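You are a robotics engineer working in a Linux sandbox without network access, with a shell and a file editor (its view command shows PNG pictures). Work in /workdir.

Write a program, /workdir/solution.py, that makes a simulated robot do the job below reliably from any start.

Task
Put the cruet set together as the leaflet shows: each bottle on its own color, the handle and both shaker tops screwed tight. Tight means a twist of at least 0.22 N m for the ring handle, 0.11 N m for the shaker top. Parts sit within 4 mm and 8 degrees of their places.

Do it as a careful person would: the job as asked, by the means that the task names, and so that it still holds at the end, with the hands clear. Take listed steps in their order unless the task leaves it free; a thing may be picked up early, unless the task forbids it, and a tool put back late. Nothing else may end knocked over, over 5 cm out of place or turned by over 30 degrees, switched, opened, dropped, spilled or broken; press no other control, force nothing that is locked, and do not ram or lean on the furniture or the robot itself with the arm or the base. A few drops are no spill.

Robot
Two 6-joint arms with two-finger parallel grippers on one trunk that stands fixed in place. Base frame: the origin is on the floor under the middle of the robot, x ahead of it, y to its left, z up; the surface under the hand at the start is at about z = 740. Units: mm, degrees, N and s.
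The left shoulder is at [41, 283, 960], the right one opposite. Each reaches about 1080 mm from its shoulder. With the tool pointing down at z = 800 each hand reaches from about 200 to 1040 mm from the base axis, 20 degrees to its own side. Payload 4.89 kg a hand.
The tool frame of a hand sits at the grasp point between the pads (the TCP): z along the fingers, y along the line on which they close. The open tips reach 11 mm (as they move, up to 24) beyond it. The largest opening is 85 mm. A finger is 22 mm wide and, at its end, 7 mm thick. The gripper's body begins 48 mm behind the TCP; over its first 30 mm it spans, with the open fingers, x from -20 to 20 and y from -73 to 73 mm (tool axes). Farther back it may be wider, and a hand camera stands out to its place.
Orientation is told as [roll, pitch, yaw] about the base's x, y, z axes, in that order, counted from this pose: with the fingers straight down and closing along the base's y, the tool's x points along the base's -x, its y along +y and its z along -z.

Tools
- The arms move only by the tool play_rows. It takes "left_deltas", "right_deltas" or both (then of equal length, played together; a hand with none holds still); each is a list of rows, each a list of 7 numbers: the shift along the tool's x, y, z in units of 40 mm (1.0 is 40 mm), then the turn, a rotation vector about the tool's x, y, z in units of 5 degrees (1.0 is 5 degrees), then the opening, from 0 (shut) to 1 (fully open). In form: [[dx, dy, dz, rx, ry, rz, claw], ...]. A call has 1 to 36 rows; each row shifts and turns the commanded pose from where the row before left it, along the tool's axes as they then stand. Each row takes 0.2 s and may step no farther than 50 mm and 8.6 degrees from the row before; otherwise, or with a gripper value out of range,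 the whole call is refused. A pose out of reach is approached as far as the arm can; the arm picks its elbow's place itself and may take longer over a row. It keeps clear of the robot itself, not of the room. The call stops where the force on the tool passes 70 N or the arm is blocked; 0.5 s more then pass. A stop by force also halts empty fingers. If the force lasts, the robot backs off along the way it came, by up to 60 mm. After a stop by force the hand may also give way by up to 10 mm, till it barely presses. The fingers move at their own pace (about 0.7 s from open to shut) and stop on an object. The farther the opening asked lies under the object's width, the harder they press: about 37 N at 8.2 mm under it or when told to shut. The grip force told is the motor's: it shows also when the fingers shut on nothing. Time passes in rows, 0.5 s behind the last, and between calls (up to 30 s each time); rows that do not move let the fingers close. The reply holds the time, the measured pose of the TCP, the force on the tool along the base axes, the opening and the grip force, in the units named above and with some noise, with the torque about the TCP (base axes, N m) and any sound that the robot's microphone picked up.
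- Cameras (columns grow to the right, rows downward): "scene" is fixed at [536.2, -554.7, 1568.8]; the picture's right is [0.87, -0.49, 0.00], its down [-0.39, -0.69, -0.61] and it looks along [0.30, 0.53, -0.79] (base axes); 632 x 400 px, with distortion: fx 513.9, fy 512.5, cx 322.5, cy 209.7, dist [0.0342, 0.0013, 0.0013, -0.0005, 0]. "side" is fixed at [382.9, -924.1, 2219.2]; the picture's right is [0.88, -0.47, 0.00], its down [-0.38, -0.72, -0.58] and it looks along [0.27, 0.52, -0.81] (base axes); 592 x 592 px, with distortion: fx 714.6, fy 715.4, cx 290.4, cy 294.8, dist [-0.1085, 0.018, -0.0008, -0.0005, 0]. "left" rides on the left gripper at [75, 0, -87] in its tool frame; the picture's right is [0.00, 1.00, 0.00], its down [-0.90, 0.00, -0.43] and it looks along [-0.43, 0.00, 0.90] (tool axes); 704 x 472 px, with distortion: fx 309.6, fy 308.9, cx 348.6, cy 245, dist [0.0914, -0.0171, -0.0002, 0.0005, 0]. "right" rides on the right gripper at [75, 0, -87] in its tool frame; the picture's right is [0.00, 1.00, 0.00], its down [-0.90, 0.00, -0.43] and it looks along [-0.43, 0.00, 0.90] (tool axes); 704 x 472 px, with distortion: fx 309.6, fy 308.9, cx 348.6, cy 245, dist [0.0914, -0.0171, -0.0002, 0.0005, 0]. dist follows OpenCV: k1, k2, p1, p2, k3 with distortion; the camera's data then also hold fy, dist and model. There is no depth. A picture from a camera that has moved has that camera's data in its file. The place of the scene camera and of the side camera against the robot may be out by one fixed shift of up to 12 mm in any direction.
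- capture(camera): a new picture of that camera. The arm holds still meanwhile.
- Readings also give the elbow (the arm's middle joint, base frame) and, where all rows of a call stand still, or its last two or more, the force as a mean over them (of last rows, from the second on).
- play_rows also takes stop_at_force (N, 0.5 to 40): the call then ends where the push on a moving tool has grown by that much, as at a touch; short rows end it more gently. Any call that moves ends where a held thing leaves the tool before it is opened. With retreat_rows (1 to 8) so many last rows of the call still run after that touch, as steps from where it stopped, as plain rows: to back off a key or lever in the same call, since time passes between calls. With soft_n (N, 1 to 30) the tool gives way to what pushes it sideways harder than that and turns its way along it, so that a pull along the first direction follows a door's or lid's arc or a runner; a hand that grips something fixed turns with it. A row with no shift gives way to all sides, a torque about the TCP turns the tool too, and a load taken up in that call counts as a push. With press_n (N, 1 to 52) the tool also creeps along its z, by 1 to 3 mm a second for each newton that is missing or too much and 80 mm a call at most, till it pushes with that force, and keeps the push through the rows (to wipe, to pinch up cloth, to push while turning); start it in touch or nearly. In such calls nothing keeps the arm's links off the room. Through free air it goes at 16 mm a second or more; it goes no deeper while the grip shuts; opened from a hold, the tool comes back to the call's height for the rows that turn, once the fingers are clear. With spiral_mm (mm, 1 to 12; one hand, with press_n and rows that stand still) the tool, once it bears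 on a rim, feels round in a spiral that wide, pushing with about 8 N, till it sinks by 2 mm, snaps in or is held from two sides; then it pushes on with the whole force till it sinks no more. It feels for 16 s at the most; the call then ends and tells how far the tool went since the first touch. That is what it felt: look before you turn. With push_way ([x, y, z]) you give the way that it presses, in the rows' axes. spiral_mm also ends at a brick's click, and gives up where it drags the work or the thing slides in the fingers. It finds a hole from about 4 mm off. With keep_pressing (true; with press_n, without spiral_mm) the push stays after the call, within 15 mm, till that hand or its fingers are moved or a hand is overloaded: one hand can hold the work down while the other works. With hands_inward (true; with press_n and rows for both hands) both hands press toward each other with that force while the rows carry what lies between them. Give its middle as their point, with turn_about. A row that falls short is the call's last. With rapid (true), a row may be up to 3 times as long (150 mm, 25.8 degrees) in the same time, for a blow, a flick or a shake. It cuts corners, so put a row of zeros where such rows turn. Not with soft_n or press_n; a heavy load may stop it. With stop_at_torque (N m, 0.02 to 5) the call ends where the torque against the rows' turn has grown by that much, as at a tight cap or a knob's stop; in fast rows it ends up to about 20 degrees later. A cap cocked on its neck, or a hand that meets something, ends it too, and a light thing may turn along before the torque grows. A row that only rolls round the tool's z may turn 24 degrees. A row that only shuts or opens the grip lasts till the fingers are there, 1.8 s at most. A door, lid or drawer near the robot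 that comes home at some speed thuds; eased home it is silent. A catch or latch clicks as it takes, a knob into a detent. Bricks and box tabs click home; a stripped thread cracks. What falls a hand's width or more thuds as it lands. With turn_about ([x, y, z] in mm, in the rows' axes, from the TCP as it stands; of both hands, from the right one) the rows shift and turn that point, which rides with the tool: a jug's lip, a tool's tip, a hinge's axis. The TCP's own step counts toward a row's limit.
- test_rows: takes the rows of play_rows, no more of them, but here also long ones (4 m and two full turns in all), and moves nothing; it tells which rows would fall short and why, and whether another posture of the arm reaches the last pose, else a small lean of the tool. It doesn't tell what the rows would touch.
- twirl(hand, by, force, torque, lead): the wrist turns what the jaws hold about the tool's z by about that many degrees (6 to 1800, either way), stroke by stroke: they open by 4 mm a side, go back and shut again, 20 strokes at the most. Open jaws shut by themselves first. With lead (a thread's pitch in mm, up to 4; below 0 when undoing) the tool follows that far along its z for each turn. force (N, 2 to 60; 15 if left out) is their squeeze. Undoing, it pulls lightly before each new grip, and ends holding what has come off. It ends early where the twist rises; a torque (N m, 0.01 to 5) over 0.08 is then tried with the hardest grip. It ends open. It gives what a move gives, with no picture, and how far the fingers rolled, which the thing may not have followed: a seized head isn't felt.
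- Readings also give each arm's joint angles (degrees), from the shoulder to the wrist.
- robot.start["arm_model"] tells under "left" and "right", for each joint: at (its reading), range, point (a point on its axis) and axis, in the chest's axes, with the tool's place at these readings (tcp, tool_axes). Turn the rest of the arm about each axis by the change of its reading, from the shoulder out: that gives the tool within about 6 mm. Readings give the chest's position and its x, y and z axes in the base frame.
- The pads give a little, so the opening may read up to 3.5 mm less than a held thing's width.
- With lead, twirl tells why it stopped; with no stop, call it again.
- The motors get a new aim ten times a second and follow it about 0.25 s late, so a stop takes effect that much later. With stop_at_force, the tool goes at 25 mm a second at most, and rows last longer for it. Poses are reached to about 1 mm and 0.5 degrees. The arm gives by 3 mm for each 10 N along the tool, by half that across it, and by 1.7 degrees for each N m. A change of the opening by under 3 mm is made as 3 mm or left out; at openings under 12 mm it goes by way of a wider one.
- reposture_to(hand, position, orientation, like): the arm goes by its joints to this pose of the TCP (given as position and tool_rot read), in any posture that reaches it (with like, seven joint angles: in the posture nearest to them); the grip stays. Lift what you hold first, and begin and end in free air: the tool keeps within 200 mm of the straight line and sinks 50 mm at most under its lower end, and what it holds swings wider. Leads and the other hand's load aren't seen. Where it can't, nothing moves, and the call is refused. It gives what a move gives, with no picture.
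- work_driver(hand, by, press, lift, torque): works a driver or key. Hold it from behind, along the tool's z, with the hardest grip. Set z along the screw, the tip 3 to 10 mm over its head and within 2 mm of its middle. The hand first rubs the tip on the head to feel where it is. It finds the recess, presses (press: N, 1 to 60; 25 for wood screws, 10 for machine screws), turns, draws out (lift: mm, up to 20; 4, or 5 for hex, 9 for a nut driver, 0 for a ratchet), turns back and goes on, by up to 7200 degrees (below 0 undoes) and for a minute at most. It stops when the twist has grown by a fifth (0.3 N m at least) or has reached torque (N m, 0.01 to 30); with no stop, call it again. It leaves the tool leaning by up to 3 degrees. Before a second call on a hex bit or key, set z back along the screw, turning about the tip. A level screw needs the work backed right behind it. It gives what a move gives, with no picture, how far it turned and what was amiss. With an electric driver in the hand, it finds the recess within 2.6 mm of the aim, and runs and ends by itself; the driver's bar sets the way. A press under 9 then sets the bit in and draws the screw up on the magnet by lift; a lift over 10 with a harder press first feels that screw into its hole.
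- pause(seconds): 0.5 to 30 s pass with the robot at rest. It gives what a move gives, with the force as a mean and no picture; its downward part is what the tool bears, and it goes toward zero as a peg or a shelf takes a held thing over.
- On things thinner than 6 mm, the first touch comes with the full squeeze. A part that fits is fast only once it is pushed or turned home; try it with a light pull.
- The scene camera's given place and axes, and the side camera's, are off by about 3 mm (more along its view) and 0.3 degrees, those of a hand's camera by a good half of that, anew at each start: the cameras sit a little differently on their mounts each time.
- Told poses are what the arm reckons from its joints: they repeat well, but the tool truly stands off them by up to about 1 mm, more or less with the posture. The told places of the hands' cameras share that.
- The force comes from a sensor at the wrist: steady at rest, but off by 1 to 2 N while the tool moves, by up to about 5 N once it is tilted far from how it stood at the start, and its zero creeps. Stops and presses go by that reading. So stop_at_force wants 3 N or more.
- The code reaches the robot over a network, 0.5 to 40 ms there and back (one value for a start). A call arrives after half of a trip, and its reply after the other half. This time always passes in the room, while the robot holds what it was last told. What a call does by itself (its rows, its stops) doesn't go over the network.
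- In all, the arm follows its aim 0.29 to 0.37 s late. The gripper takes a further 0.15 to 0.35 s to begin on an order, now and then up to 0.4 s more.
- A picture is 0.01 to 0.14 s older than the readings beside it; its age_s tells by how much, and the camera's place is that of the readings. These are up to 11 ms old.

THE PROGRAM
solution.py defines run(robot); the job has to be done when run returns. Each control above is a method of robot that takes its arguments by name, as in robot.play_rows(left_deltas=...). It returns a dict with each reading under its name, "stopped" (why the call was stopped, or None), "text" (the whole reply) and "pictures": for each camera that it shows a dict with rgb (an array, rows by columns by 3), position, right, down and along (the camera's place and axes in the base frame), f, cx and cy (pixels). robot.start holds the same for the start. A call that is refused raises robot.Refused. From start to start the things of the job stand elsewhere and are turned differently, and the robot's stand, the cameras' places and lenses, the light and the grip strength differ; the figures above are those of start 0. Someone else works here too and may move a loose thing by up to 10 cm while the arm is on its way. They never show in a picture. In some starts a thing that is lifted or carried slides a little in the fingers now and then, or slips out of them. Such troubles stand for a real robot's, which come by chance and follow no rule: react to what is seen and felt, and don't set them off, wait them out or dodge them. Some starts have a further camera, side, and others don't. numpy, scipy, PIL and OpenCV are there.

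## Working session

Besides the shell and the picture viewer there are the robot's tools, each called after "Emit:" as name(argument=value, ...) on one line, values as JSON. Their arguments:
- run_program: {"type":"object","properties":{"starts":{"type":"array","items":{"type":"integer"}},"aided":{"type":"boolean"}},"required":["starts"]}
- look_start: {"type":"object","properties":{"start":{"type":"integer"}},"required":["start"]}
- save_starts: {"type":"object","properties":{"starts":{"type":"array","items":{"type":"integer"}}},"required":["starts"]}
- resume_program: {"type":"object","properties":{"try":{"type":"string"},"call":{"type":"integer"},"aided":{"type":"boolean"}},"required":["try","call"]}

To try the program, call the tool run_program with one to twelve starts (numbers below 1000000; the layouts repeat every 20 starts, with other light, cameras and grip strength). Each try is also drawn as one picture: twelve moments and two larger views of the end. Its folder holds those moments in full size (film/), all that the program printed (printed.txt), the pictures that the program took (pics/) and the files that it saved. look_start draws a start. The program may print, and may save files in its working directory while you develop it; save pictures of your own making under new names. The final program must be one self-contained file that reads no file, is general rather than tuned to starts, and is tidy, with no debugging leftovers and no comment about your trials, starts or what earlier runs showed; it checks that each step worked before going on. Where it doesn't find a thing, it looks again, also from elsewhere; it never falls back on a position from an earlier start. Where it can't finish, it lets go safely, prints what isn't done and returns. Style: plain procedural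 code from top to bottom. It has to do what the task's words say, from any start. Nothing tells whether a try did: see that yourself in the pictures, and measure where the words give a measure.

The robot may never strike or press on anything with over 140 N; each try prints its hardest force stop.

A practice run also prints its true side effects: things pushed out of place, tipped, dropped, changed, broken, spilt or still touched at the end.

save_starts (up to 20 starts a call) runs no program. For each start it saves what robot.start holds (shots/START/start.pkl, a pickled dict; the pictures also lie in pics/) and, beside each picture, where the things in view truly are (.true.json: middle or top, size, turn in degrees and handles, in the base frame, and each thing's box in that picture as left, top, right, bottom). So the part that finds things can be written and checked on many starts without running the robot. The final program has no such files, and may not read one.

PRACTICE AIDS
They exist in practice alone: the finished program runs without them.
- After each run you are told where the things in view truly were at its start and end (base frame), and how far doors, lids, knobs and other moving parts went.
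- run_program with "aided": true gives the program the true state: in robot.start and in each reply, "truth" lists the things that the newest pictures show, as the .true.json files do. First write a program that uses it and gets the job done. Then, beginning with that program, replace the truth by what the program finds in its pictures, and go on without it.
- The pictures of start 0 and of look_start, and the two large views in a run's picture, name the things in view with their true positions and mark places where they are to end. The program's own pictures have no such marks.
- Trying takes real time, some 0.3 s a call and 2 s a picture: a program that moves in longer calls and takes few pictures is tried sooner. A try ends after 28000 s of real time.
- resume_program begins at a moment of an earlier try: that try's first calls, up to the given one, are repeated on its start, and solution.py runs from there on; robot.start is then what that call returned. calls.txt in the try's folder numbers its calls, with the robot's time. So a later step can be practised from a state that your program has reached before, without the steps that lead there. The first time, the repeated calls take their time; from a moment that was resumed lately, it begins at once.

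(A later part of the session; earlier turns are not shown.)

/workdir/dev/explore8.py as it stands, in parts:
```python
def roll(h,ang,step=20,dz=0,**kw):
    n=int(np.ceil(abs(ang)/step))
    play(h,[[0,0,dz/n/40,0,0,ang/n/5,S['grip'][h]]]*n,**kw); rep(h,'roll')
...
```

View /workdir/dev/m1.png

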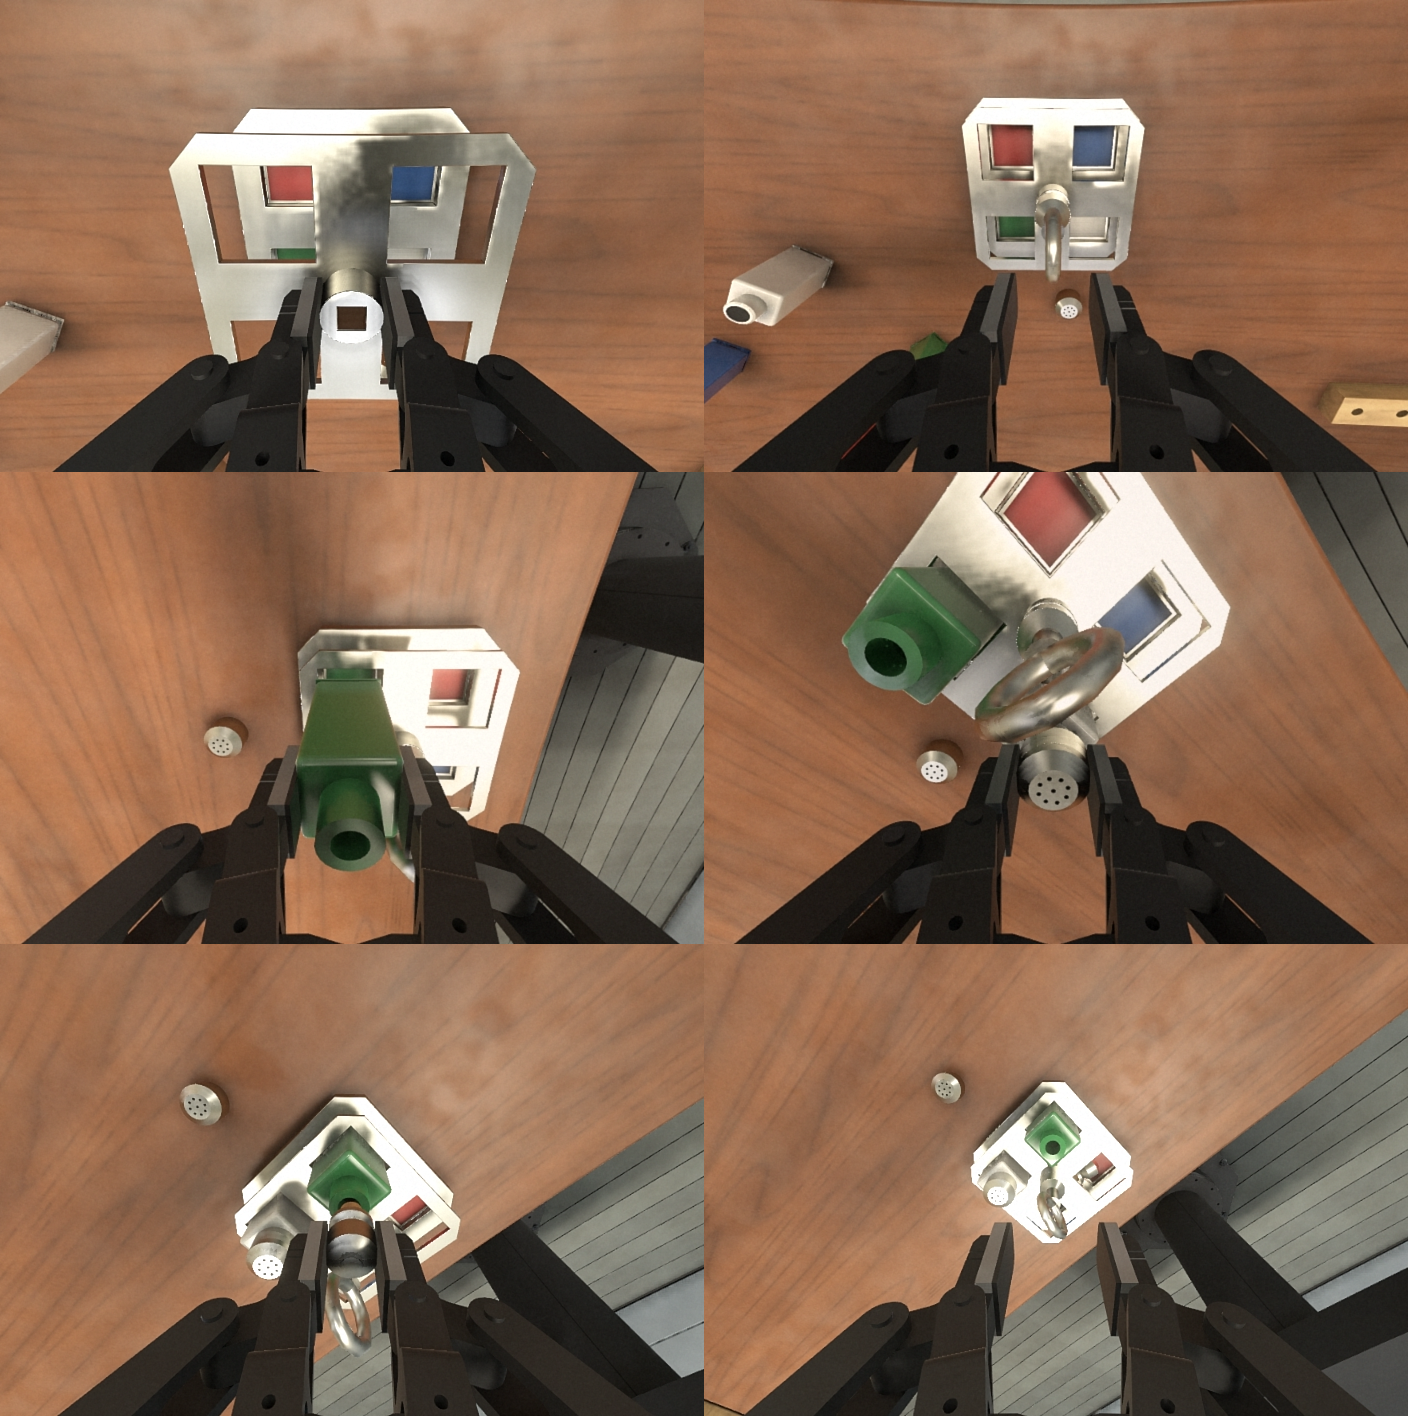

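```bash
cd /workdir; python3 - <<'E'
import json,glob,pickle,collections
d=json.load(open('shots/2/pics/000_side.true.json'))
for t in (d if isinstance(d,list) else d['things']): print(t)
z=collections.defaultdict(set)
for f in glob.glob('shots/*/pics/*.true.json'):
    d=json.load(open(f))
    for t in (d if isinstance(d,list) else d['things']): z[t['name']].add((t['centre'][2],tuple(t['size'])))
for k,v in z.items(): print(k,sorted(v)[:5],len(v))
p=pickle.load(open('runs/010_start0/st_over.pkl','rb'))
for t in p[2]: print(t)
print(p[1]['text'])
s=pickle.load(open('shots/3/start.pkl','rb')); print(s.keys()); print(s['arm_model']['left'])
E
```

```text
{'name': 'cruet stand base', 'centre': [663.0, 71.0, 782.0], 'size': [140.0, 140.0, 84.0], 'yaw': -17.0, 'tilt': 0, 'foot_top_z': [740.0, 824.0], 'box': [227, 242, 301, 305]}
{'name': 'bottle frame', 'centre': [828.0, 269.0, 750.0], 'size': [128.0, 128.0, 21.0], 'yaw': -5.0, 'tilt': 0, 'foot_top_z': [740.0, 761.0], 'box': [257, 334, 334, 406]}
{'name': 'oil cruet', 'centre': [832.0, -242.0, 790.0], 'size': [36.0, 36.0, 100.0], 'yaw': 111.0, 'tilt': 0, 'foot_top_z': [740.0, 840.0], 'box': [104, 235, 133, 270]}
{'name': 'cruet stopper', 'centre': [929.0, 532.0, 760.0], 'size': [21.0, 21.0, 41.0], 'yaw': 4.0, 'tilt': 0, 'foot_top_z': [740.0, 781.0], 'box': [378, 471, 391, 484]}
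{'name': 'vinegar cruet', 'centre': [631.0, -192.0, 790.0], 'size': [36.0, 36.0, 100.0], 'yaw': 108.0, 'tilt': 0, 'foot_top_z': [740.0, 840.0], 'box': [176, 191, 200, 227]}
{'name': 'cruet stopper', 'centre': [856.0, 100.0, 760.0], 'size': [21.0, 21.0, 41.0], 'yaw': -140.0, 'tilt': 0, 'foot_top_z': [740.0, 781.0], 'box': [218, 328, 229, 341]}
{'name': 'salt shaker', 'centre': [938.0, 201.0, 779.0], 'size': [36.0, 36.0, 78.0], 'yaw': -176.0, 'tilt': 0, 'foot_top_z': [740.0, 818.0], 'box': [224, 371, 251, 404]}
{'name': 'pepper shaker', 'centre': [873.0, -55.0, 779.0], 'size': [36.0, 36.0, 78.0], 'yaw': -116.0, 'tilt': 0, 'foot_top_z': [740.0, 818.0], 'box': [151, 288, 178, 320]}
{'name': 'ring handle', 'centre': [612.0, 460.0, 749.0], 'size': [44.0, 24.0, 84.0], 'yaw': 2.0, 'tilt': 97, 'foot_top_z': [731.0, 766.0], 'box': [403, 325, 442, 349]}
{'name': 'shaker top', 'centre': [884.0, 21.0, 751.0], 'size': [29.0, 29.0, 22.0], 'yaw': -9.0, 'tilt': 0, 'foot_top_z': [740.0, 762.0], 'box': [182, 322, 196, 338]}
{'name': 'shaker top', 'centre': [955.0, -165.0, 751.0], 'size': [29.0, 29.0, 22.0], 'yaw': 156.0, 'tilt': 0, 'foot_top_z': [740.0, 762.0], 'box': [101, 306, 116, 320]}
{'name': 'stopper holder', 'centre': [820.0, 500.0, 751.0], 'size': [90.0, 44.0, 22.0], 'yaw': -90.0, 'tilt': 0, 'foot_top_z': [740.0, 762.0], 'box': [369, 401, 421, 446]}
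cruet stand base [(782.0, (140.0, 140.0, 84.0))] 1
bottle frame [(750.0, (128.0, 128.0, 21.0))] 1
oil cruet [(790.0, (36.0, 36.0, 100.0))] 1
cruet stopper [(760.0, (21.0, 21.0, 41.0))] 1
vinegar cruet [(790.0, (36.0, 36.0, 100.0))] 1
salt shaker [(779.0, (36.0, 36.0, 78.0))] 1
pepper shaker [(779.0, (36.0, 36.0, 78.0))] 1
ring handle [(749.0, (44.0, 24.0, 84.0))] 1
shaker top [(751.0, (29.0, 29.0, 22.0))] 1
stopper holder [(751.0, (90.0, 44.0, 22.0))] 1
{'name': 'cruet stand base', 'centre': [601.0, 20.0, 782.0], 'size': [140.0, 140.0, 84.0], 'yaw': 179.0, 'tilt': 0, 'foot_top_z': [740.0, 824.0]}
{'name': 'bottle frame', 'centre': [601.0, 20.0, 800.0], 'size': [128.0, 128.0, 21.0], 'yaw': -92.0, 'tilt': 0, 'foot_top_z': [790.0, 811.0]}
{'name': 'oil cruet', 'centre': [634.0, -15.0, 802.0], 'size': [36.0, 36.0, 100.0], 'yaw': -91.0, 'tilt': 0, 'foot_top_z': [752.0, 852.0]}
{'name': 'cruet stopper', 'centre': [863.0, 486.0, 760.0], 'size': [21.0, 21.0, 41.0], 'yaw': 53.0, 'tilt': 0, 'foot_top_z': [740.0, 781.0]}
{'name': 'vinegar cruet', 'centre': [927.0, -230.0, 790.0], 'size': [36.0, 36.0, 100.0], 'yaw': 51.0, 'tilt': 0, 'foot_top_z': [740.0, 840.0]}
{'name': 'cruet stopper', 'centre': [635.0, -16.0, 878.0], 'size': [21.0, 21.0, 41.0], 'yaw': -174.0, 'tilt': 0, 'foot_top_z': [858.0, 899.0]}
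{'name': 'salt shaker', 'centre': [636.0, 53.0, 791.0], 'size': [36.0, 36.0, 78.0], 'yaw': -95.0, 'tilt': 0, 'foot_top_z': [752.0, 830.0]}
{'name': 'pepper shaker', 'centre': [803.0, -344.0, 779.0], 'size': [36.0, 36.0, 78.0], 'yaw': 147.0, 'tilt': 0, 'foot_top_z': [740.0, 818.0]}
{'name': 'ring handle', 'centre': [601.0, 20.0, 853.0], 'size': [44.0, 24.0, 84.0], 'yaw': -14.0, 'tilt': 0, 'foot_top_z': [811.0, 895.0]}
{'name': 'shaker top', 'centre': [636.0, 53.0, 829.0], 'size': [29.0, 29.0, 22.0], 'yaw': 153.0, 'tilt': 0, 'foot_top_z': [818.0, 840.0]}
{'name': 'shaker top', 'centre': [733.0, 38.0, 751.0], 'size': [29.0, 29.0, 22.0], 'yaw': 60.0, 'tilt': 0, 'foot_top_z': [740.0, 762.0]}
clock: 352.7
left_position: [634.2, -15.1, 904.4]
left_tool_rot: [0.2, 0.0, 135.0]
left_ft_force: [-0.2, 0.3, 0.6]
left_torque: [-0.02, 0.0, 0.0]
left_gripper_width: 20.7
left_finger_force: 36.8
left_joint angles: [26.4, 35.9, 0.0, 77.9, 113.7, 89.9, 161.3]
left_elbow: [279.9, 303.1, 1304.0]
right_position: [496.4, -398.8, 1002.9]
right_tool_rot: [-0.2, 0.0, -0.6]
right_ft_force: [-0.1, -0.6, 0.6]
right_torque: [0.08, -0.01, 0.02]
right_gripper_width: 37.2
right_finger_force: 0.1
right_joint angles: [-14.9, -6.9, 0.0, 117.4, 110.5, 90.2, -14.3]
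right_elbow: [12.2, -400.0, 1382.1]
left joints allow a turn about the tool's z of: [330.0, -10.0]
chest position: [-0.3, 0.1, 960.1]
chest axes: [[1.0, 0.0, 0.0001], [0.0, 1.0, 0.0], [-0.0001, 0.0, 1.0]]
dict_keys(['stopped', 'text', 'clock', 'left_position', 'left_tool_rot', 'left_ft_force', 'left_torque', 'left_gripper_width', 'left_finger_force', 'left_joint angles', 'left_elbow', 'right_position', 'right_tool_rot', 'right_ft_force', 'right_torque', 'right_gripper_width', 'right_finger_force', 'right_joint angles', 'right_elbow', 'chest position', 'chest axes', 'pictures', 'arm_model'])
{'at': [-11.46, 13.4, 0.0, 83.89, 97.36, 89.99, -11.45], 'range': [[-170.0, 170.0], [-95.0, 112.0], [0.0, 0.0], [2.0, 164.0], [-66.0, 273.0], [-170.0, 170.0], [-175.0, 175.0]], 'point': [[60.0, 420.0, 0.0], [87.4, 284.8, 0.0], [87.4, 284.8, 0.0], [157.9, 432.7, 413.4], [539.0, 510.0, 363.7], [564.2, 385.5, 363.7], [662.4, 405.4, 263.8]], 'axis': [[0.0, 0.0, -1.0], [-0.1987, 0.9801, 0.0], [0.0, 0.0, 0.0], [-0.1987, 0.9801, 0.0], [0.1987, -0.9801, 0.0], [0.9801, 0.1987, 0.0011], [-0.0011, -0.0001, 1.0]], 'slides': [False, False, False, False, False, False, False], 'tcp': [662.5, 405.4, 121.7], 'tool_axes': [[-1.0, -0.0003, -0.0011], [-0.0003, 1.0, 0.0001], [0.0011, 0.0001, -1.0]]}
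```

```bash
mkdir -p /workdir/src; cd /workdir/src; cat > a_shapes.py <<'E'
"""Assemble the cruet set: base, frame, ring handle, bottles, shaker tops, stoppers.

Lengths are mm, angles degrees, forces N, twists N m. A pose is a 4 x 4 matrix.
A part's own frame has its origin in the middle of its foot and z along its axis.
"""
import math

import cv2
import numpy as np
from scipy import ndimage
from scipy.spatial import cKDTree
from scipy.spatial.transform import Rotation

TABLE = 740.0
HANDS = {"left": 1, "right": -1}
BOTTLES = ("pepper", "salt", "vinegar", "oil")
PARTS = ("base", "frame", "handle") + BOTTLES + ("top1", "top2", "stopper1", "stopper2")
POCKETS = {"pepper": (34, -34), "salt": (-34, -34), "vinegar": (34, 34), "oil": (-34, 34)}
COLOURS = {"pepper": "blue", "salt": "white", "vinegar": "red", "oil": "green"}
HEIGHTS = {"pepper": 78, "salt": 78, "vinegar": 100, "oil": 100}
POCKET_FLOOR, FRAME_SEAT, HANDLE_SEAT, PIN_TOP = 12, 50, 71, 84

link = {}      # the robot and its latest reading
aim = {}       # hand -> commanded pose of its tool
claw = {}      # hand -> commanded opening
place = {}     # thing -> its pose as last seen
fitted = []    # parts that sit in the stand


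# ---------------------------------------------------------------- poses

def shift(x, y, z):
    pose = np.eye(4)
    pose[:3, 3] = x, y, z
    return pose


def turn(x, y, z):
    pose = np.eye(4)
    pose[:3, :3] = Rotation.from_rotvec([x, y, z], degrees=True).as_matrix()
    return pose


def inverse(pose):
    return np.linalg.inv(pose)


def apply(pose, points):
    return points @ pose[:3, :3].T + pose[:3, 3]


def unit(v):
    return v / np.maximum(np.linalg.norm(v, axis=-1, keepdims=True), 1e-9)


def turn_of(pose):
    return Rotation.from_matrix(pose[:3, :3]).as_rotvec(degrees=True)


def gap(a, b):
    return np.linalg.norm(a[:3, 3] - b[:3, 3])


def angle(a, b):
    return np.linalg.norm(turn_of(inverse(a) @ b))


def lean(pose):
    return math.degrees(math.acos(np.clip(pose[2, 2], -1, 1)))


def kind_of(name):
    return name.rstrip("12")


# ---------------------------------------------------------------- shapes of the parts
# A shape is a list of skins. A skin is a series of closed outlines, from the
# underside round the outside to the top, with a colour for each band between them.

def circle(radius, z):
    a = np.arange(24) * np.pi / 12
    return np.c_[radius * np.cos(a), radius * np.sin(a), np.full(24, z)] * [1.005, 1.005, 1]


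def oblong(half, z, cut=0.01, at=(0, 0)):
    x, y = np.broadcast_to(half, 2)
    side = np.array([(x, cut - y), (x, y - cut), (x - cut, y), (cut - x, y)])
    return np.c_[np.r_[side, -side] + at, np.full(8, z)]


def skin(outlines, colours):
    return np.array(outlines), [colours] * (len(outlines) - 1) if isinstance(colours, str) else colours


def turned(profile, colours):
    return skin([circle(r + 0.01, z) for r, z in profile], colours)


def base_shape():
    skins = [skin([oblong(68, 0, 15), oblong(70, 0, 16), oblong(70, 15, 16), oblong(54, 15, 1)], "steel"),
             turned([(13, 15), (8, 24), (8, 44), (12, 46), (12, 50), (0, 50)], "steel"),
             skin([oblong(5.1, 50), oblong(5.1, 69), oblong(0.1, 69)], "steel"),
             turned([(3, 69), (3, PIN_TOP), (0, PIN_TOP)], "steel")]
    for name, at in POCKETS.items():
        skins.append(skin([oblong(34, 15, at=at), oblong(19.5, 15, at=at), oblong(19.5, 12, at=at),
                           oblong(17, 12, at=at), oblong(0.1, 12, at=at)], ["steel"] * 3 + [COLOURS[name]]))
    return skins


def frame_shape():
    skins = [skin([oblong(62, 0, 11), oblong(64, 0, 12), oblong(64, 3, 12), oblong(54, 3, 1)], "steel"),
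             turned([(12.5, 3), (12.5, 21), (8, 21)], "steel"),
             skin([oblong(8, 21), oblong(5.5, 21), oblong(5.5, 0)], ["steel", "dark"])]
    for x, y in POCKETS.values():
        skins.append(skin([oblong(28.5, 3, at=(x * 28.5 / 34, y * 28.5 / 34)), oblong(19.7, 3, at=(x, y)),
                           oblong(19.7, 0, at=(x, y)), oblong(21, 0, at=(x, y))], "steel"))
    return skins


def handle_shape():
    tube = [(18 + 4 * math.cos(a), 4 * math.sin(a)) for a in np.arange(-6, 7) * np.pi / 6]
    ring = [apply(shift(0, 0, 62) @ turn(90, 0, 0), circle(r, z)) for r, z in tube]
    return [turned([(0, 0), (3.3, 0), (12, 0), (12, 16), (4.5, 22), (4.5, 41)], ["dark"] + ["steel"] * 4),
            skin(ring, "steel")]


def bottle_shape(name):
    top, colour = HEIGHTS[name], COLOURS[name]
    shoulder, neck, mouth = (64, 11, 8) if top < 90 else (78, 10.5, 6)
    return [skin([oblong(0.1, 0), oblong(18, 0, 1.8), oblong(18, shoulder - 1.8, 1.8),
                  oblong(16.2, shoulder, 1.6), oblong(0.1, shoulder)], colour),
            turned([(neck, shoulder), (neck, top), (mouth, top), (0, top)], [colour, colour, "dark"])]


SHAPES = {
    "base": base_shape(),
    "frame": frame_shape(),
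    "handle": handle_shape(),
    **{name: bottle_shape(name) for name in BOTTLES},
    "top": [turned([(0, 0), (14.5, 0), (14.5, 16), (9, 22), (0, 22)], "steel")],
    "stopper": [turned([(0, 0), (5.5, 0), (5.5, 12), (10.3, 12), (10.3, 15.5), (6, 17), (6, 21), (10.5, 24),
                        (10.5, 35), (7.5, 39), (3.5, 41), (0, 41)], ["wood"] * 2 + ["steel"] * 9)],
    "holder": [skin([oblong((45, 22), 0), oblong((45, 22), 22), oblong(0.1, 22)], "wood")],
}


def make_model(skins):
    """Triangles, surface points with their normals and colours, and edges of a shape."""
    triangles, surface, edges = [], [], []
    for outlines, colours in skins:
        after = np.roll(outlines, -1, axis=1)
        normals = unit(np.cross(after[1:] - outlines[:-1], outlines[1:] - after[:-1]))
        for j, colour in enumerate(colours):
            for i in range(outlines.shape[1]):
                a, b, c, d = outlines[j, i], after[j, i], after[j + 1, i], outlines[j + 1, i]
                wide = max(np.linalg.norm(b - a), np.linalg.norm(c - d))
                edges.append((a, d, normals[j, i], normals[j, i - 1], False))
                if wide < 0.1:
                    continue
                triangles += [(a, b, c), (a, c, d)]
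                if j:
                    edges.append((a, b, normals[j, i], normals[j - 1, i], colour != colours[j - 1]))
                for v in spread(np.linalg.norm(d - a), 4):
                    p, q = a + v * (d - a), b + v * (c - b)
                    surface += [(p + u * (q - p), normals[j, i], colour) for u in spread(np.linalg.norm(q - p), 4)]
    marks = [(a + u * (b - a), unit(b - a), m, n, painted or m @ n < 0.8, length / len(spread(length, 2.5)))
             for a, b, m, n, painted in edges for length in [np.linalg.norm(b - a)] if length > 0.5
             for u in spread(length, 2.5) if painted or m @ n < 0.9999]
    model = dict(zip(("points", "normals", "colours"), map(np.array, zip(*surface))))
    model.update(zip(("edge", "along", "left", "right", "sharp", "length"), map(np.array, zip(*marks))))
    model["triangles"] = np.array(triangles)
    cloud = np.r_[model["points"], model["edge"][model["sharp"]]]
    model["cloud"] = cloud[np.unique(np.round(cloud / 3.5), axis=0, return_index=True)[1]]
    return model


def spread(length, spacing):
    count = max(1, round(length / spacing))
    return (np.arange(count) + 0.5) / count


MODELS = {kind: make_model(skins) for kind, skins in SHAPES.items()}


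def cloud_of(name, pose):
    return apply(pose, MODELS[kind_of(name)]["cloud"])


def obstacles(*but):
    return np.vstack([[[0, 0, 0]]] + [cloud_of(name, pose) for name, pose in place.items() if name not in but])

E
cat > b_motion.py <<'E'

# ---------------------------------------------------------------- the arms

UPPER_ARM, FOREARM, WRIST_ASIDE, WRIST_LINK, WRIST_TO_TCP = 425, 392, 134, 100, 242
DOWN = np.diag([-1.0, 1.0, -1.0, 1.0])


def shoulder_of(hand):
    return np.array([60.0, 420.0 * HANDS[hand], 960.0])


def wrist_of(hand, position, axis):
    """The wrist's middle, the normal of the arm's plane and the way of the wrist's link."""
    wrist = position - WRIST_TO_TCP * axis
    x, y, _ = wrist - shoulder_of(hand)
    heading = math.atan2(y, x) + math.asin(HANDS[hand] * WRIST_ASIDE / max(math.hypot(x, y), WRIST_ASIDE))
    normal = np.array([-math.sin(heading), math.cos(heading), 0])
    return wrist, normal, unit(np.cross(axis, normal))


def spin_of(hand, tool):
    """How far the last joint is turned in this pose."""
    _, _, way = wrist_of(hand, tool[:3, 3], tool[:3, 2])
    return math.degrees(math.atan2(way @ -tool[:3, 1], way @ -tool[:3, 0]))


def tool_pose(hand, position, axis, spin):
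    _, _, way = wrist_of(hand, position, axis)
    pose = shift(*position)
    pose[:3, :3] = np.c_[-way, np.cross(way, axis), axis]
    return pose @ turn(0, 0, -spin)


def arm_points(hand, tool):
    """Wrist, wrist link's end, forearm's end and elbow; None where the pose is out of reach."""
    wrist, normal, way = wrist_of(hand, tool[:3, 3], tool[:3, 2])
    knee = wrist - WRIST_LINK * way
    end = knee + HANDS[hand] * WRIST_ASIDE * normal
    span = end - shoulder_of(hand)
    length = np.linalg.norm(span)
    if not 260 < length < UPPER_ARM + FOREARM - 14 or abs(spin_of(hand, tool)) > 169:
        return None
    ahead = (length ** 2 + UPPER_ARM ** 2 - FOREARM ** 2) / (2 * length)
    up = math.sqrt(UPPER_ARM ** 2 - ahead ** 2)
    return wrist, knee, end, shoulder_of(hand) + (ahead * span + up * np.cross(span, normal)) / length


def reachable(hand, *tools):
    return all(arm_points(hand, tool) is not None for tool in tools)


def tip_reach(width):
    """How far the finger tips stand beyond the TCP at this opening."""
    return math.sqrt(57.15 ** 2 - (width / 2 - 5.1) ** 2) - 32.85


def gripper_boxes(width):
    """Lower and upper corners of the boxes that make up the gripper's half on the +y side."""
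    y, z = width / 2, tip_reach(width)
    return np.array([[(-11, y, z - 38), (11, y + 7, z)],
                     [(-11, y, z - 46), (11, y + 13, z - 6)],
                     [(-14, y + 3, z - 60), (14, y + 22, z - 30)],
                     [(-14, y + 3, z - 64), (14, y + 31, z - 39)],
                     [(-20, 0, -100), (20, max(61, y + 31), -40)],
                     [(-40, 0, -200), (40, 43, -78)],
                     [(30, 0, -124), (101, 25, -80)],
                     [(-57, 0, -126), (-30, 19, -83)]])


def table_room(tool, width):
    low, high = gripper_boxes(width).transpose(1, 0, 2)
    up = tool[2, :3] * [1, -np.sign(tool[2, 1]), 1]
    heights = tool[2, 3] - TABLE + np.minimum(low * up, high * up).sum(axis=1)
    return min(heights[:2].min(), heights[2:].min() - 8)


def room(hand, tool, width, points):
    """The least distance of gripper and forearm from the points."""
    local = apply(inverse(tool), points)
    local[:, 1] = np.abs(local[:, 1])
    local = local[(np.abs(local[:, 0]) < 140) & (local[:, 1] < 115) & (local[:, 2] < 65)]
    least = 40.0
    for low, high in gripper_boxes(width):
        beyond = np.maximum(np.maximum(low - local, local - high), 0)
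        least = min(least, np.sqrt((beyond ** 2).sum(axis=1).min(initial=1e4)))
    joints = [tool[:3, 3] - 150 * tool[:3, 2], *(arm_points(hand, tool) or ())]
    for a, b in zip(joints, joints[1:]):
        if min(a[2], b[2]) < points[:, 2].max() + 110:
            share = np.clip((points - a) @ (b - a) / ((b - a) @ (b - a)), 0, 1)
            least = min(least, np.linalg.norm(points - a - share[:, None] * (b - a), axis=1).min() - 68,
                        min(a[2], b[2]) - TABLE - 68)
    return least


# ---------------------------------------------------------------- moving

def reading(hand, what):
    return link["reading"][f"{hand}_{what}"]


def measured(hand):
    pose = shift(*reading(hand, "position"))
    pose[:3, :3] = Rotation.from_euler("xyz", reading(hand, "tool_rot"), degrees=True).as_matrix()
    return pose @ DOWN


def play(hand, poses, **options):
    """Lead the tool through these poses, a row each. Returns why it was stopped, or None."""
    for first in range(0, len(poses), 36):
        rows = []
        for pose in poses[first:first + 36]:
            step = inverse(aim[hand]) @ pose
            rows.append([float(v) for v in (*step[:3, 3] / 40, *turn_of(step) / 5, claw[hand] / 85)])
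            aim[hand] = pose
        link["reading"] = link["robot"].play_rows(**{f"{hand}_deltas": rows}, **options)
        stopped = link["reading"]["stopped"]
        if stopped or "press_n" in options:
            aim[hand] = measured(hand)
        if stopped:
            return stopped
    return None


def blend(hand, a, b, share):
    """A pose between a and b; the last joint turns evenly, so it never winds past its end."""
    position, axis = ((1 - share) * a[:3, k] + share * b[:3, k] for k in (3, 2))
    if angle(a, b) < 20:
        pose = a @ turn(*share * turn_of(inverse(a) @ b))
        pose[:3, 3] = position
        return pose
    return tool_pose(hand, position, unit(axis), (1 - share) * spin_of(hand, a) + share * spin_of(hand, b))


def leg(hand, a, b, stride):
    count = max(1, math.ceil(gap(a, b) / stride), math.ceil(angle(a, b) / 8))
    while True:
        poses = [a] + [blend(hand, a, b, (i + 1) / count) for i in range(count)]
        if max(map(angle, poses, poses[1:])) < 8.2:
            return poses[1:]
        count += 1 + count // 4


def move(hand, *goals, stride=40, **options):
    stops = [aim[hand], *goals]
    return play(hand, [pose for a, b in zip(stops, goals) for pose in leg(hand, a, b, stride)], **options)


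def rise(hand, height, stride=20, **options):
    return move(hand, shift(0, 0, height) @ aim[hand], stride=stride, **options)


def settle(hand, goal):
    """Go to a pose in free air and take out what the readings show to be left over."""
    stopped = move(hand, goal, stride=15)
    for _ in range(3):
        if stopped or (gap(measured(hand), goal) < 0.3 and angle(measured(hand), goal) < 0.3):
            break
        aim[hand] = measured(hand)
        stopped = move(hand, goal)
    return stopped


def jaws(hand, width):
    claw[hand] = float(np.clip(width, 0, 85))
    play(hand, [aim[hand]])
    return reading(hand, "gripper_width")


def raised(hand, tool, level):
    """The pose brought up to this level, and in toward the shoulder as far as the reach asks."""
    high = shift(0, 0, max(0, level - tool[2, 3])) @ tool
    position, spin = high[:3, 3].copy(), np.clip(spin_of(hand, tool), -165, 165)
    for _ in range(30):
        if reachable(hand, high):
            break
        position += 8 * unit((shoulder_of(hand) - position) * [1, 1, 0])
        high = tool_pose(hand, position, tool[:3, 2], spin)
    return high


def travel(hand, goal, load=None):
    """Go up, across and down to a pose, high enough to clear all things. load: (part, its pose in the hand)."""
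    points = obstacles(*(load or ())[:1])
    tree, width = cKDTree(points), reading(hand, "gripper_width")

    def clear(tool):
        if load:
            cloud = cloud_of(load[0], tool @ load[1])[::3]
            if cloud[:, 2].min() < TABLE + 18 or tree.query(cloud, distance_upper_bound=20)[0].min() < 20:
                return False
        return room(hand, tool, max(width, claw[hand]), points) > 18

    start = aim[hand]
    lowest = max(min(start[2, 3], goal[2, 3]), 0 if load else TABLE + 150)
    for level in np.arange(lowest, TABLE + 340, 15).tolist() or [lowest]:
        over = raised(hand, start, level), raised(hand, goal, level)
        if all(map(clear, [over[0]] + leg(hand, *over, 20))):
            break
    return move(hand, *over, goal, stride=25 if load else 45)


def park(hand):
    spot = shift(420, 520 * HANDS[hand], 1020) @ DOWN
    if gap(aim[hand], spot) > 20:
        travel(hand, spot)


def use(hand):
    """Make room for this hand by parking the other one."""
    park("left" if hand == "right" else "right")

E
cat a_shapes.py b_motion.py > /tmp/t.py; cd /tmp; cat > /tmp/t1.py <<'E'
import time; t0=time.time()
from t import *
print('import',time.time()-t0)
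for k,m in MODELS.items(): print(k,{a:len(b) for a,b in m.items() if a in('points','edge','triangles','cloud')})
import pickle,glob
for f in sorted(glob.glob('/workdir/runs/00[5-6]_start0/*.pkl'))[::3]:
    link['reading']=pickle.load(open(f,'rb'))[1]
    for h in HANDS:
        T=measured(h); ap=arm_points(h,T)
        T2=tool_pose(h,T[:3,3],T[:3,2],spin_of(h,T))
        print(h,round(spin_of(h,T),1),reading(h,'joint angles')[6],None if ap is None else ap[3].round(),reading(h,'elbow'),round(angle(T,T2),3))
E
python3 /tmp/t1.py
```

```text
import 0.6347122192382812
base {'points': 3416, 'edge': 1960, 'triangles': 528, 'cloud': 2539}
frame {'points': 1764, 'edge': 1216, 'triangles': 256, 'cloud': 1488}
handle {'points': 624, 'edge': 1344, 'triangles': 816, 'cloud': 385}
pepper {'points': 996, 'edge': 564, 'triangles': 208, 'cloud': 891}
salt {'points': 996, 'edge': 564, 'triangles': 208, 'cloud': 891}
vinegar {'points': 1152, 'edge': 676, 'triangles': 208, 'cloud': 1051}
oil {'points': 1152, 'edge': 676, 'triangles': 208, 'cloud': 1051}
top {'points': 288, 'edge': 336, 'triangles': 192, 'cloud': 221}
stopper {'points': 360, 'edge': 720, 'triangles': 528, 'cloud': 181}
holder {'points': 802, 'edge': 180, 'triangles': 16, 'cloud': 661}
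left 24.6 24.7 [ 287.  315. 1304.] [284.1, 307.9, 1303.9] 0.0
right 24.4 -24.4 [ -33. -378. 1373.] [-30.1, -370.9, 1373.0] 0.0
left -15.5 -15.5 [  13.  407. 1382.] [13.9, 400.0, 1381.9] 0.0
right 0.6 -0.6 [ 458. -307. 1056.] [456.0, -300.0, 1055.0] 0.0
left 24.8 24.7 [ 264.  325. 1321.] [260.8, 319.1, 1321.1] 0.0
right 24.4 -24.4 [ -33. -378. 1373.] [-30.1, -370.9, 1373.0] 0.0
left -15.5 -15.5 [  12.  407. 1382.] [13.9, 400.2, 1381.9] 0.0
right -49.1 49.1 [ 248. -527. 1326.] [251.0, -520.9, 1326.0] 0.0
left -15.5 -15.5 [  12.  407. 1382.] [13.9, 400.2, 1381.9] 0.0
right 4.2 -4.2 [ 134. -427. 1379.] [134.0, -420.0, 1379.0] 0.0
left -15.5 -15.5 [  13.  407. 1382.] [13.9, 400.2, 1381.9] 0.0
right 4.0 -4.0 [ 115. -425. 1381.] [115.0, -418.1, 1381.1] 0.0
left -15.6 -15.5 [  12.  407. 1382.] [13.9, 400.2, 1381.9] 0.0
right -84.6 84.5 [ 118. -426. 1381.] [118.9, -419.2, 1380.9] 0.0
```

```bash
cd /workdir/src; cat > d_handling.py <<'E'

# ---------------------------------------------------------------- picking up and putting down

# kind: height of the grip on the part, lowest height for the finger tips, width there, closing directions
ANY_WAY, SQUARE_ON = range(0, 360, 15), range(0, 360, 90)
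GRIPS = {"base": (61, 51.5, 10.2, SQUARE_ON), "frame": (14, 5.5, 25, ANY_WAY),
         "handle": (70, 50, 8, (0, 180)), "socket": (11, 1.5, 24, ANY_WAY),
         "pepper": (57, 46, 36, SQUARE_ON), "salt": (57, 46, 36, SQUARE_ON),
         "vinegar": (69, 56, 36, SQUARE_ON), "oil": (69, 56, 36, SQUARE_ON),
         "top": (11, 5, 29, ANY_WAY), "stopper": (30, 22.6, 21, ANY_WAY)}
STAND_OFF = 85


def grip_depth(pose, pad, lowest, width):
    """How far the tips may pass the gripped point, given in the pose of the pads on the part."""
    tool = pose @ pad
    floor = pose[2, 3] + lowest if lean(pose) < 30 else TABLE + 2
    if tool[2, 2] > -0.6:
        return -1
    return (tool[2, 3] - floor - 11 * abs(tool[2, 0]) - (width / 2 + 7) * abs(tool[2, 1])) / -tool[2, 2]


def strain(hand, tool):
    """A cost for slanted, far or wound-up poses."""
    far = np.linalg.norm(tool[:2, 3] - shoulder_of(hand)[:2])
    return 0.12 * (180 - lean(tool)) + 0.004 * far + 0.006 * abs(spin_of(hand, tool))


def crowding(hand, tool, width, points):
    """A cost for coming close to other things on the way in or out along the fingers."""
    least = min(room(hand, tool @ shift(0, 0, -back), width, points) for back in (0, 25, 50))
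    if least < 2 or table_room(tool, width) < 0:
        return math.inf
    return max(0, 14 - least) ** 2 / 12


def plan_grasp(name, goals, square=False, rise_by=60):
    """The best way to take a part to one of the goals. With square, the fingers lie along its axis."""
    pose, points = place[name], obstacles(name)
    lying = name == "handle" and lean(pose) > 30
    height, lowest, width, ways = GRIPS["socket" if lying else kind_of(name)]
    near = [points[np.linalg.norm(points[:, :2] - at[:2, 3], axis=1) < 420] for at in (pose, goals[0])]
    near = [np.vstack([[[0, 0, 0]], some]) for some in near]
    options = []
    for way in ways:
        for slant in (0,) if square else range(-136, 137, 8):
            for aside in (0, -6, 6) if name in BOTTLES and abs(slant) < 10 else (0,):
                pad = shift(0, 0, height) @ turn(0, 0, way) @ turn(0, slant, 0) @ DOWN @ shift(aside, 0, 0)
                depth = min(grip_depth(pose, pad, lowest, width), height - lowest if height > 11 else 9)
                for hand in HANDS:
                    tool = pose @ pad @ shift(0, 0, depth - tip_reach(width))
                    if depth > 1.5 and reachable(hand, tool, tool @ shift(0, 0, -STAND_OFF), shift(0, 0, 30) @ tool):
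                        cost = strain(hand, tool) + 0.1 * abs(aside) + (hand != link.get("hand"))
                        options.append((cost, hand, pad, depth, tool))
    best = {"cost": math.inf}
    for cost, hand, pad, depth, tool in sorted(options, key=lambda option: option[0]):
        if cost + 2 > best["cost"]:
            break
        squeeze, margin = min((crowding(hand, tool, width + m, near[0]) + (20 - m) / 3, m) for m in (20, 10))
        for goal in goals:
            reach = min(depth, grip_depth(goal, pad, lowest, width))
            hold = pad @ shift(0, 0, reach - tip_reach(width))
            end = goal @ hold
            if reach < 1.5 or cost + squeeze + strain(hand, end) > best["cost"]:
                continue
            if reachable(hand, end, shift(0, 0, rise_by) @ end, end @ shift(0, 0, -STAND_OFF)):
                total = cost + squeeze + strain(hand, end) + crowding(hand, end, width + 8, near[1])
                if total < best["cost"]:
                    best = {"cost": total, "hand": hand, "name": name, "hold": hold, "goal": goal,
                            "width": width, "open": width + margin}
    return best if "hand" in best else None


def holding(grasp):
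    return abs(reading(grasp["hand"], "gripper_width") - grasp["width"] + 0.8) < 3.5


def pick_up(grasp):
    """Look at the part from close by, grip it and lift it. False if that didn't work."""
    hand, name, hold = grasp["hand"], grasp["name"], grasp["hold"]
    use(hand)
    link["hand"], claw[hand], expected = hand, grasp["open"], place[name]
    travel(hand, expected @ hold @ shift(0, 0, -STAND_OFF))
    if not look_at(hand, name):
        del place[name]
        return False
    tool = place[name] @ hold
    if gap(expected, place[name]) > 6 or angle(expected, place[name]) > 8 or not reachable(hand, tool):
        return False
    settle(hand, tool @ shift(0, 0, -STAND_OFF + 30))
    stopped = move(hand, tool, stride=10, stop_at_force=8)
    if not stopped:
        settle(hand, tool)
        jaws(hand, 0)
        grasp["hold"] = inverse(place[name]) @ measured(hand)
        if holding(grasp) and not rise(hand, 22, stride=8) and holding(grasp):
            return True
    let_go(grasp, grasp["open"])
    del place[name]
    return False


def let_go(grasp, width=None):
    hand = grasp["hand"]
    jaws(hand, width or grasp["width"] + 8)
    back = aim[hand] @ shift(0, 0, -STAND_OFF)
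    move(hand, raised(hand, back, 0), stride=20)


def carry(grasp, above):
    """Bring the held part over its goal and see how it sits in the fingers."""
    hand, name = grasp["hand"], grasp["name"]
    stopped = travel(hand, shift(0, 0, above) @ grasp["goal"] @ grasp["hold"], (name, inverse(grasp["hold"])))
    return not stopped and holding(grasp) and look_in_hand(grasp)


def touch_down(grasp, goal, above, force=4):
    """Lower the part from above a goal till it touches. Returns how high it then is over the goal."""
    hand, tool = grasp["hand"], goal @ grasp["hold"]
    settle(hand, shift(0, 0, above) @ tool)
    move(hand, shift(0, 0, -5) @ tool, stride=4, stop_at_force=force)
    return measured(hand)[2, 3] - tool[2, 3]


def put_down(grasp):
    """Set the held part on the table at its goal."""
    name = grasp["name"]
    done = carry(grasp, 20)
    if done:
        touch_down(grasp, grasp["goal"], 12, 8 if name == "base" else 3)
        place[name] = grasp["goal"]
    else:
        del place[name]
    let_go(grasp, grasp["width"] + 14)
    return done


def free_spot(name, within, near):
    """A place on the table for a part, with room round it, that the hands in within reach from straight above."""
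    x, y = np.meshgrid(np.arange(540, 860, 10.0), np.arange(-560, 561, 10.0))
    spots = np.c_[x.ravel(), y.ravel()]
    points = obstacles(name)
    size = np.linalg.norm(MODELS[kind_of(name)]["cloud"][:, :2], axis=1).max()
    space = cKDTree(points[:, :2]).query(spots)[0] - size
    tall = cKDTree(points[(points[:, 2] > TABLE + 45) | (points[:, 2] == 0), :2]).query(spots)[0] - size
    far = np.max([np.linalg.norm(spots - shoulder_of(hand)[:2], axis=1) for hand in within], axis=0)
    cost = (np.linalg.norm(spots - near, axis=1) / 100 + np.maximum(0, far - 770) / 10
            + np.maximum(0, 45 - space) / 4 + np.maximum(0, 85 - tall) / 15
            + 100 * (space < 8) + 100 * (table_margin(spots) < size + 15))
    return spots[np.argmin(cost)]


def rest_poses(name):
    """The ways in which a part can rest on the table, standing first."""
    lying = {"handle": shift(0, 0, 13.9) @ turn(97, 0, 0), "top": shift(0, 0, 14.5) @ turn(90, 0, 0),
             "stopper": shift(0, 0, 10.4) @ turn(90, 0, 0)}
    lying.update({bottle: shift(0, 0, 18) @ turn(90, 0, 0) for bottle in BOTTLES})
    kind = kind_of(name)
    poses = [np.eye(4)] + ([lying[kind]] if kind in lying else [])
    return poses + ([shift(0, 0, 22) @ turn(180, 0, 0)] if kind == "top" else [])


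def spot_goals(name, hand, rest):
    spot = free_spot(name, [hand], place[name][:2, 3])
    return [shift(*spot, TABLE) @ turn(0, 0, yaw) @ rest for yaw in range(0, 360, 30)]


def set_out(name):
    """Stand a part up within easy reach, or at least lay it there for the next move."""
    hands = sorted(HANDS, key=lambda hand: np.linalg.norm(place[name][:3, 3] - shoulder_of(hand)))
    for rest in rest_poses(name)[:2]:
        for hand in hands:
            grasp = plan_grasp(name, spot_goals(name, hand, rest))
            if grasp:
                return pick_up(grasp) and put_down(grasp)
    del place[name]
    return False

E
cat > e_steps.py <<'E'

# ---------------------------------------------------------------- the leaflet's steps

def seat_of(name, on):
    """Where a part belongs; on names the bottle that a top or stopper goes on."""
    base = place["base"]
    if name in BOTTLES:
        return base @ shift(*POCKETS[name], POCKET_FLOOR)
    if on:
        return shift(*(place[on] @ shift(0, 0, HEIGHTS[on] - 12))[:3, 3]) @ shift(*-base[:3, 3]) @ base
    return base @ shift(0, 0, FRAME_SEAT if name == "frame" else HANDLE_SEAT)


def feel_in(grasp, above, seated, step, twist=0):
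    """Lower the part onto its goal. While it lands too high, lift it and try a little aside."""
    tries = [(0, 0, 0)] + [(0, 0, s * twist) for s in (1, -1) if twist]
    tries += [(r * step * math.cos(a), r * step * math.sin(a), 0)
              for r in (1, 2) for a in np.arange(6 * r) * np.pi / (3 * r)]
    for x, y, yaw in tries:
        goal = grasp["goal"] @ shift(x, y, 0) @ turn(0, 0, yaw)
        height = touch_down(grasp, goal, above)
        if not holding(grasp):
            return False
        if height < seated:
            grasp["goal"] = goal
            return True
        above = height + 4
        rise(grasp["hand"], 4)
    return False


def twist_of(hand):
    play(hand, [aim[hand]] * 2)
    return float(measured(hand)[:3, 2] @ reading(hand, "torque"))


def roll(hand, degrees, pitch=0.0, **options):
    """Turn the tool about its own axis, clockwise from above, and follow a thread's pitch."""
    count = math.ceil(abs(degrees) / (6 if options else 20))
    step = turn(0, 0, degrees / count) @ shift(0, 0, pitch * degrees / count / 360)
    return play(hand, [aim[hand] @ np.linalg.matrix_power(step, i + 1) for i in range(count)], **options)


def screw(grasp, middle, stroke, pitch, tight):
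    """Screw the held part down in strokes about the wrist angle middle, till the twist is tight."""
    hand, turned_by = grasp["hand"], 0
    while turned_by < 360 * (6 / pitch + 1):
        left = spin_of(hand, aim[hand]) - (middle - stroke / 2)
        stopped = left > 1 and roll(hand, left, pitch, stop_at_torque=0.08)
        turned_by += left
        if not holding(grasp):
            return False
        if stopped:
            twists = []
            for _ in range(14):
                twists.append(-twist_of(hand))
                print("   twist", twists[-1], measured(hand)[2, 3])
                if twists[-1] > tight:
                    return True
                roll(hand, 2.5)
            if max(twists) > 0.8 * tight:
                return True
        jaws(hand, grasp["width"] + (8 if stroke < 180 else 52))
        roll(hand, -stroke)
        jaws(hand, 0)
    return False


def fit_frame(grasp, on):
    return feel_in(grasp, PIN_TOP - FRAME_SEAT + 6, 2.5, 1.0, 2.5)


def fit_handle(grasp, on):
    return feel_in(grasp, PIN_TOP - HANDLE_SEAT + 6, 8, 1.0) and screw(grasp, 0, 180, 1, 0.36)


def fit_bottle(grasp, on):
    return feel_in(grasp, 48, 2, 1.3, 2.5)


def fit_top(grasp, on):
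    middle = spin_of(grasp["hand"], grasp["goal"] @ grasp["hold"])
    return feel_in(grasp, 18, 8, 1.5) and screw(grasp, middle, 70, 2, 0.19)


def fit_stopper(grasp, on):
    hand = grasp["hand"]
    if not feel_in(grasp, 18, 10.3, 0.8):
        return False
    tool = grasp["goal"] @ grasp["hold"]
    move(hand, shift(0, 0, -8) @ tool, stride=2, stop_at_force=14)
    print("   pushed", measured(hand)[2, 3] - tool[2, 3], reading(hand, "ft_force"))
    jaws(hand, grasp["width"] + 8)
    dome = grasp["goal"] @ shift(0, 0, 41 + tip_reach(0)) @ shift(0, 0, -grasp["hold"][2, 3]) @ grasp["hold"]
    move(hand, shift(0, 0, 16) @ dome, stride=15)
    jaws(hand, 0)
    move(hand, shift(0, 0, -20) @ dome, stride=2, stop_at_force=38)
    print("   pressed", measured(hand)[2, 3] - dome[2, 3], reading(hand, "ft_force"))
    rise(hand, 20)
    return True


def goals_for(name, on):
    seat = seat_of(name, on)
    if kind_of(name) == "top":
        post = place["base"][:2, 3] - seat[:2, 3]
        seat = shift(*seat[:3, 3]) @ turn(0, 0, math.degrees(math.atan2(post[1], post[0])))
    return [seat @ turn(0, 0, yaw) for yaw in range(0, 360, 90 if name in BOTTLES or name == "frame" else 15)]


def fit(name, put_in, above, on=None):
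    """Take a part and put it in its seat; begin again wherever something goes wrong."""
    for _ in range(10):
        if name not in place and not search(name):
            return False
        square = kind_of(name) in ("handle", "top", "stopper")
        grasp = lean(place[name]) < 30 and plan_grasp(name, goals_for(name, on), square, above + 50)
        if not grasp:
            set_out(name)
        elif pick_up(grasp):
            if carry(grasp, above) and put_in(grasp, on):
                place[name] = seat_of(name, on) if on else measured(grasp["hand"]) @ inverse(grasp["hold"])
                fitted.append(name)
                let_go(grasp)
                return True
            print("   FAILED", name)
            if holding(grasp):
                rise(grasp["hand"], above)
                grasp["goal"] = shift(*free_spot(name, [grasp["hand"]], aim[grasp["hand"]][:2, 3]), TABLE) @ shift(
                    *-grasp["goal"][:3, 3]) @ grasp["goal"]
                put_down(grasp)
            else:
                del place[name]
                let_go(grasp)
    return False


def set_base():
    """Have the base where both hands reach it from straight above, with room round it."""
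    for _ in range(6):
        if "base" not in place and not search("base"):
            return False
        spot = free_spot("base", HANDS, place["base"][:2, 3])
        if np.linalg.norm(spot - place["base"][:2, 3]) < 25:
            return True
        goals = [shift(*spot, TABLE) @ turn(0, 0, yaw) for yaw in range(0, 360, 15)]
        grasp = plan_grasp("base", goals)
        if grasp and pick_up(grasp) and put_down(grasp):
            return True
    return False


def run(robot):
    link.update(robot=robot, reading=robot.start)
    for hand in HANDS:
        aim[hand], claw[hand] = measured(hand), 85.0
    survey()
    set_base()
    for hand in HANDS:
        calibrate(hand)
    fit("frame", fit_frame, 45)
    fit("handle", fit_handle, 30)
    for name in BOTTLES:
        fit(name, fit_bottle, 58)
    fit("top1", fit_top, 30, "salt")
    fit("top2", fit_top, 30, "pepper")
    fit("stopper1", fit_stopper, 30, "oil")
    fit("stopper2", fit_stopper, 30, "vinegar")
    for hand in HANDS:
        park(hand)
    print("not done:", [name for name in PARTS[1:] if name not in fitted])
E
cat > x_aided.py <<'E'

import pickle
NAMES={'cruet stand base':'base','bottle frame':'frame','oil cruet':'oil','vinegar cruet':'vinegar','salt shaker':'salt','pepper shaker':'pepper','ring handle':'handle','shaker top':'top','cruet stopper':'stopper','stopper holder':'holder'}
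D={'n':0}
def tpose(t):
    return shift(*t['centre'])@turn(0,0,t['yaw'])@turn(t['tilt'],0,0)@shift(0,0,-t['size'][2]/2)
def snap(hand,tag,extra=None):
    r=link['robot'].capture(camera=hand)
    D['n']+=1
    pickle.dump((r['pictures'][hand],{k:v for k,v in link['reading'].items() if k not in('pictures','arm_model')},r.get('truth'),dict(hand=hand,place=dict(place),fitted=list(fitted),extra=extra)),open(f"p{D['n']:03d}_{tag}.pkl",'wb'))
    return r['truth']
def fix(name,T):
    if lean(T)<8:
        T=shift(T[0,3],T[1,3],TABLE if abs(T[2,3]-TABLE)<2 else T[2,3])@turn(0,0,turn_of(T)[2] if lean(T)<1 else math.degrees(math.atan2(T[1,0],T[0,0])))
    return T
def absorb(truth):
    for t in truth:
        k=NAMES.get(t['name'])
        if not k: continue
        T=fix(k,tpose(t))
        names=[k+'1',k+'2'] if k in('top','stopper') else [k]
        if any(n in place and gap(place[n],T)<15 for n in names): continue
        for n in names:
            if n not in place: place[n]=T; print('found',n,t['centre'],t['yaw'],t['tilt']); break
def survey():
    for hand,s in HANDS.items():
        use(hand); claw[hand]=85.
        for x,y in [(560,430),(800,430),(800,140),(560,140)]:
            travel(hand,shift(x,s*y,1020)@turn(0,-5,0)@DOWN); absorb(snap(hand,'survey'))
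def search(name):
    survey(); return name in place
def table_margin(spots): return spots[:,0]-440
def look_at(hand,name):
    ts=[t for t in snap(hand,'look_'+name) if NAMES.get(t['name'])==kind_of(name)]
    ts=[(gap(fix(name,tpose(t)),place[name]),fix(name,tpose(t)),t) for t in ts]
    if not ts: print('LOOK none',name); return False
    d,T,t=min(ts,key=lambda x:x[0])
    if d>3: print('LOOK moved',name,round(d),t['centre'],t['yaw'],t['tilt'])
    if d>120: return False
    if kind_of(name) in('top','stopper') and lean(T)<8: T=shift(*(T[:3,3]-place[name][:3,3]))@place[name]
    place[name]=T
    return True
def look_in_hand(g):
    hand,name=g['hand'],g['name']
    E=measured(hand)@inverse(g['hold'])
    for t in snap(hand,'held_'+name,dict(g)):
        if NAMES.get(t['name'])==kind_of(name):
            c=apply(E,np.array([0,0,t['size'][2]/2])); d=measured(hand)[:3,:3].T@(t['centre']-c)
            if np.linalg.norm(d)<60:
                print('HELD',name,'off(tool)',d.round(1),'tilt',t['tilt'],'exp',round(lean(E)),'w',reading(hand,'gripper_width'),'SLID' if np.linalg.norm(d)>2 or abs(t['tilt']-lean(E))>2 else '')
                if np.linalg.norm(d)>1.5: g['hold']=inverse(shift(*(t['centre']-c))@E)@measured(hand)
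    return True
def calibrate(hand):
    use(hand); claw[hand]=85.
    b=place['base']
    for spin,z in ((-135,150),(-45,105),(45,150),(135,105)):
        travel(hand,tool_pose(hand,b[:3,3]+[0,0,z],np.array([0,0,-1.]),spin)); tr=snap(hand,'calib')
    for t in tr:
        if NAMES.get(t['name'])=='base': place['base']=fix('base',tpose(t))
_play=play
def play(hand,poses,**o):
    st=_play(hand,poses,**o)
    r=link['reading']
    snd=[l for l in r['text'].split('\n') if 'sound' in l or 'hear' in l or 'short' in l]
    if (st and not o) or snd: print('  !!',hand,r['clock'],st,snd,reading(hand,'position'),reading(hand,'gripper_width'))
    return st
def wrap(fn,show):
    def w(*a,**k):
        r=fn(*a,**k); print(fn.__name__,f"t={link['reading']['clock']:.0f}",show(r,*a)); return r
    return w
pick_up=wrap(pick_up,lambda r,g:(g['name'],g['hand'],r,'tilt',round(180-lean(aim[g['hand']])),'cost',round(float(g['cost']),1),'w',reading(g['hand'],'gripper_width')))
put_down=wrap(put_down,lambda r,g:(g['name'],r,g['goal'][:3,3].round().tolist()))
touch_down=wrap(touch_down,lambda r,g,*a:(g['name'],round(float(r),1),reading(g['hand'],'ft_force')))
screw=wrap(screw,lambda r,g,*a:(g['name'],r))
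_sl=let_go
def let_go(g,w=None):
    _sl(g,w)
    if g['name'] in fitted:
        for t in snap(g['hand'],'after_'+g['name']):
            if NAMES.get(t['name'])==kind_of(g['name']) and gap(tpose(t),place[g['name']])<30:
                print('AFTER',g['name'],t['centre'],t['yaw'],t['tilt'],t['foot_top_z'])
                if g['name'] in BOTTLES: place[g['name']]=fix(0,tpose(t))
E
cat a_shapes.py b_motion.py d_handling.py e_steps.py x_aided.py > ../solution.py; python3 -c "import sys; sys.path.insert(0,'/workdir'); import solution"
```

```text
(no output)
```

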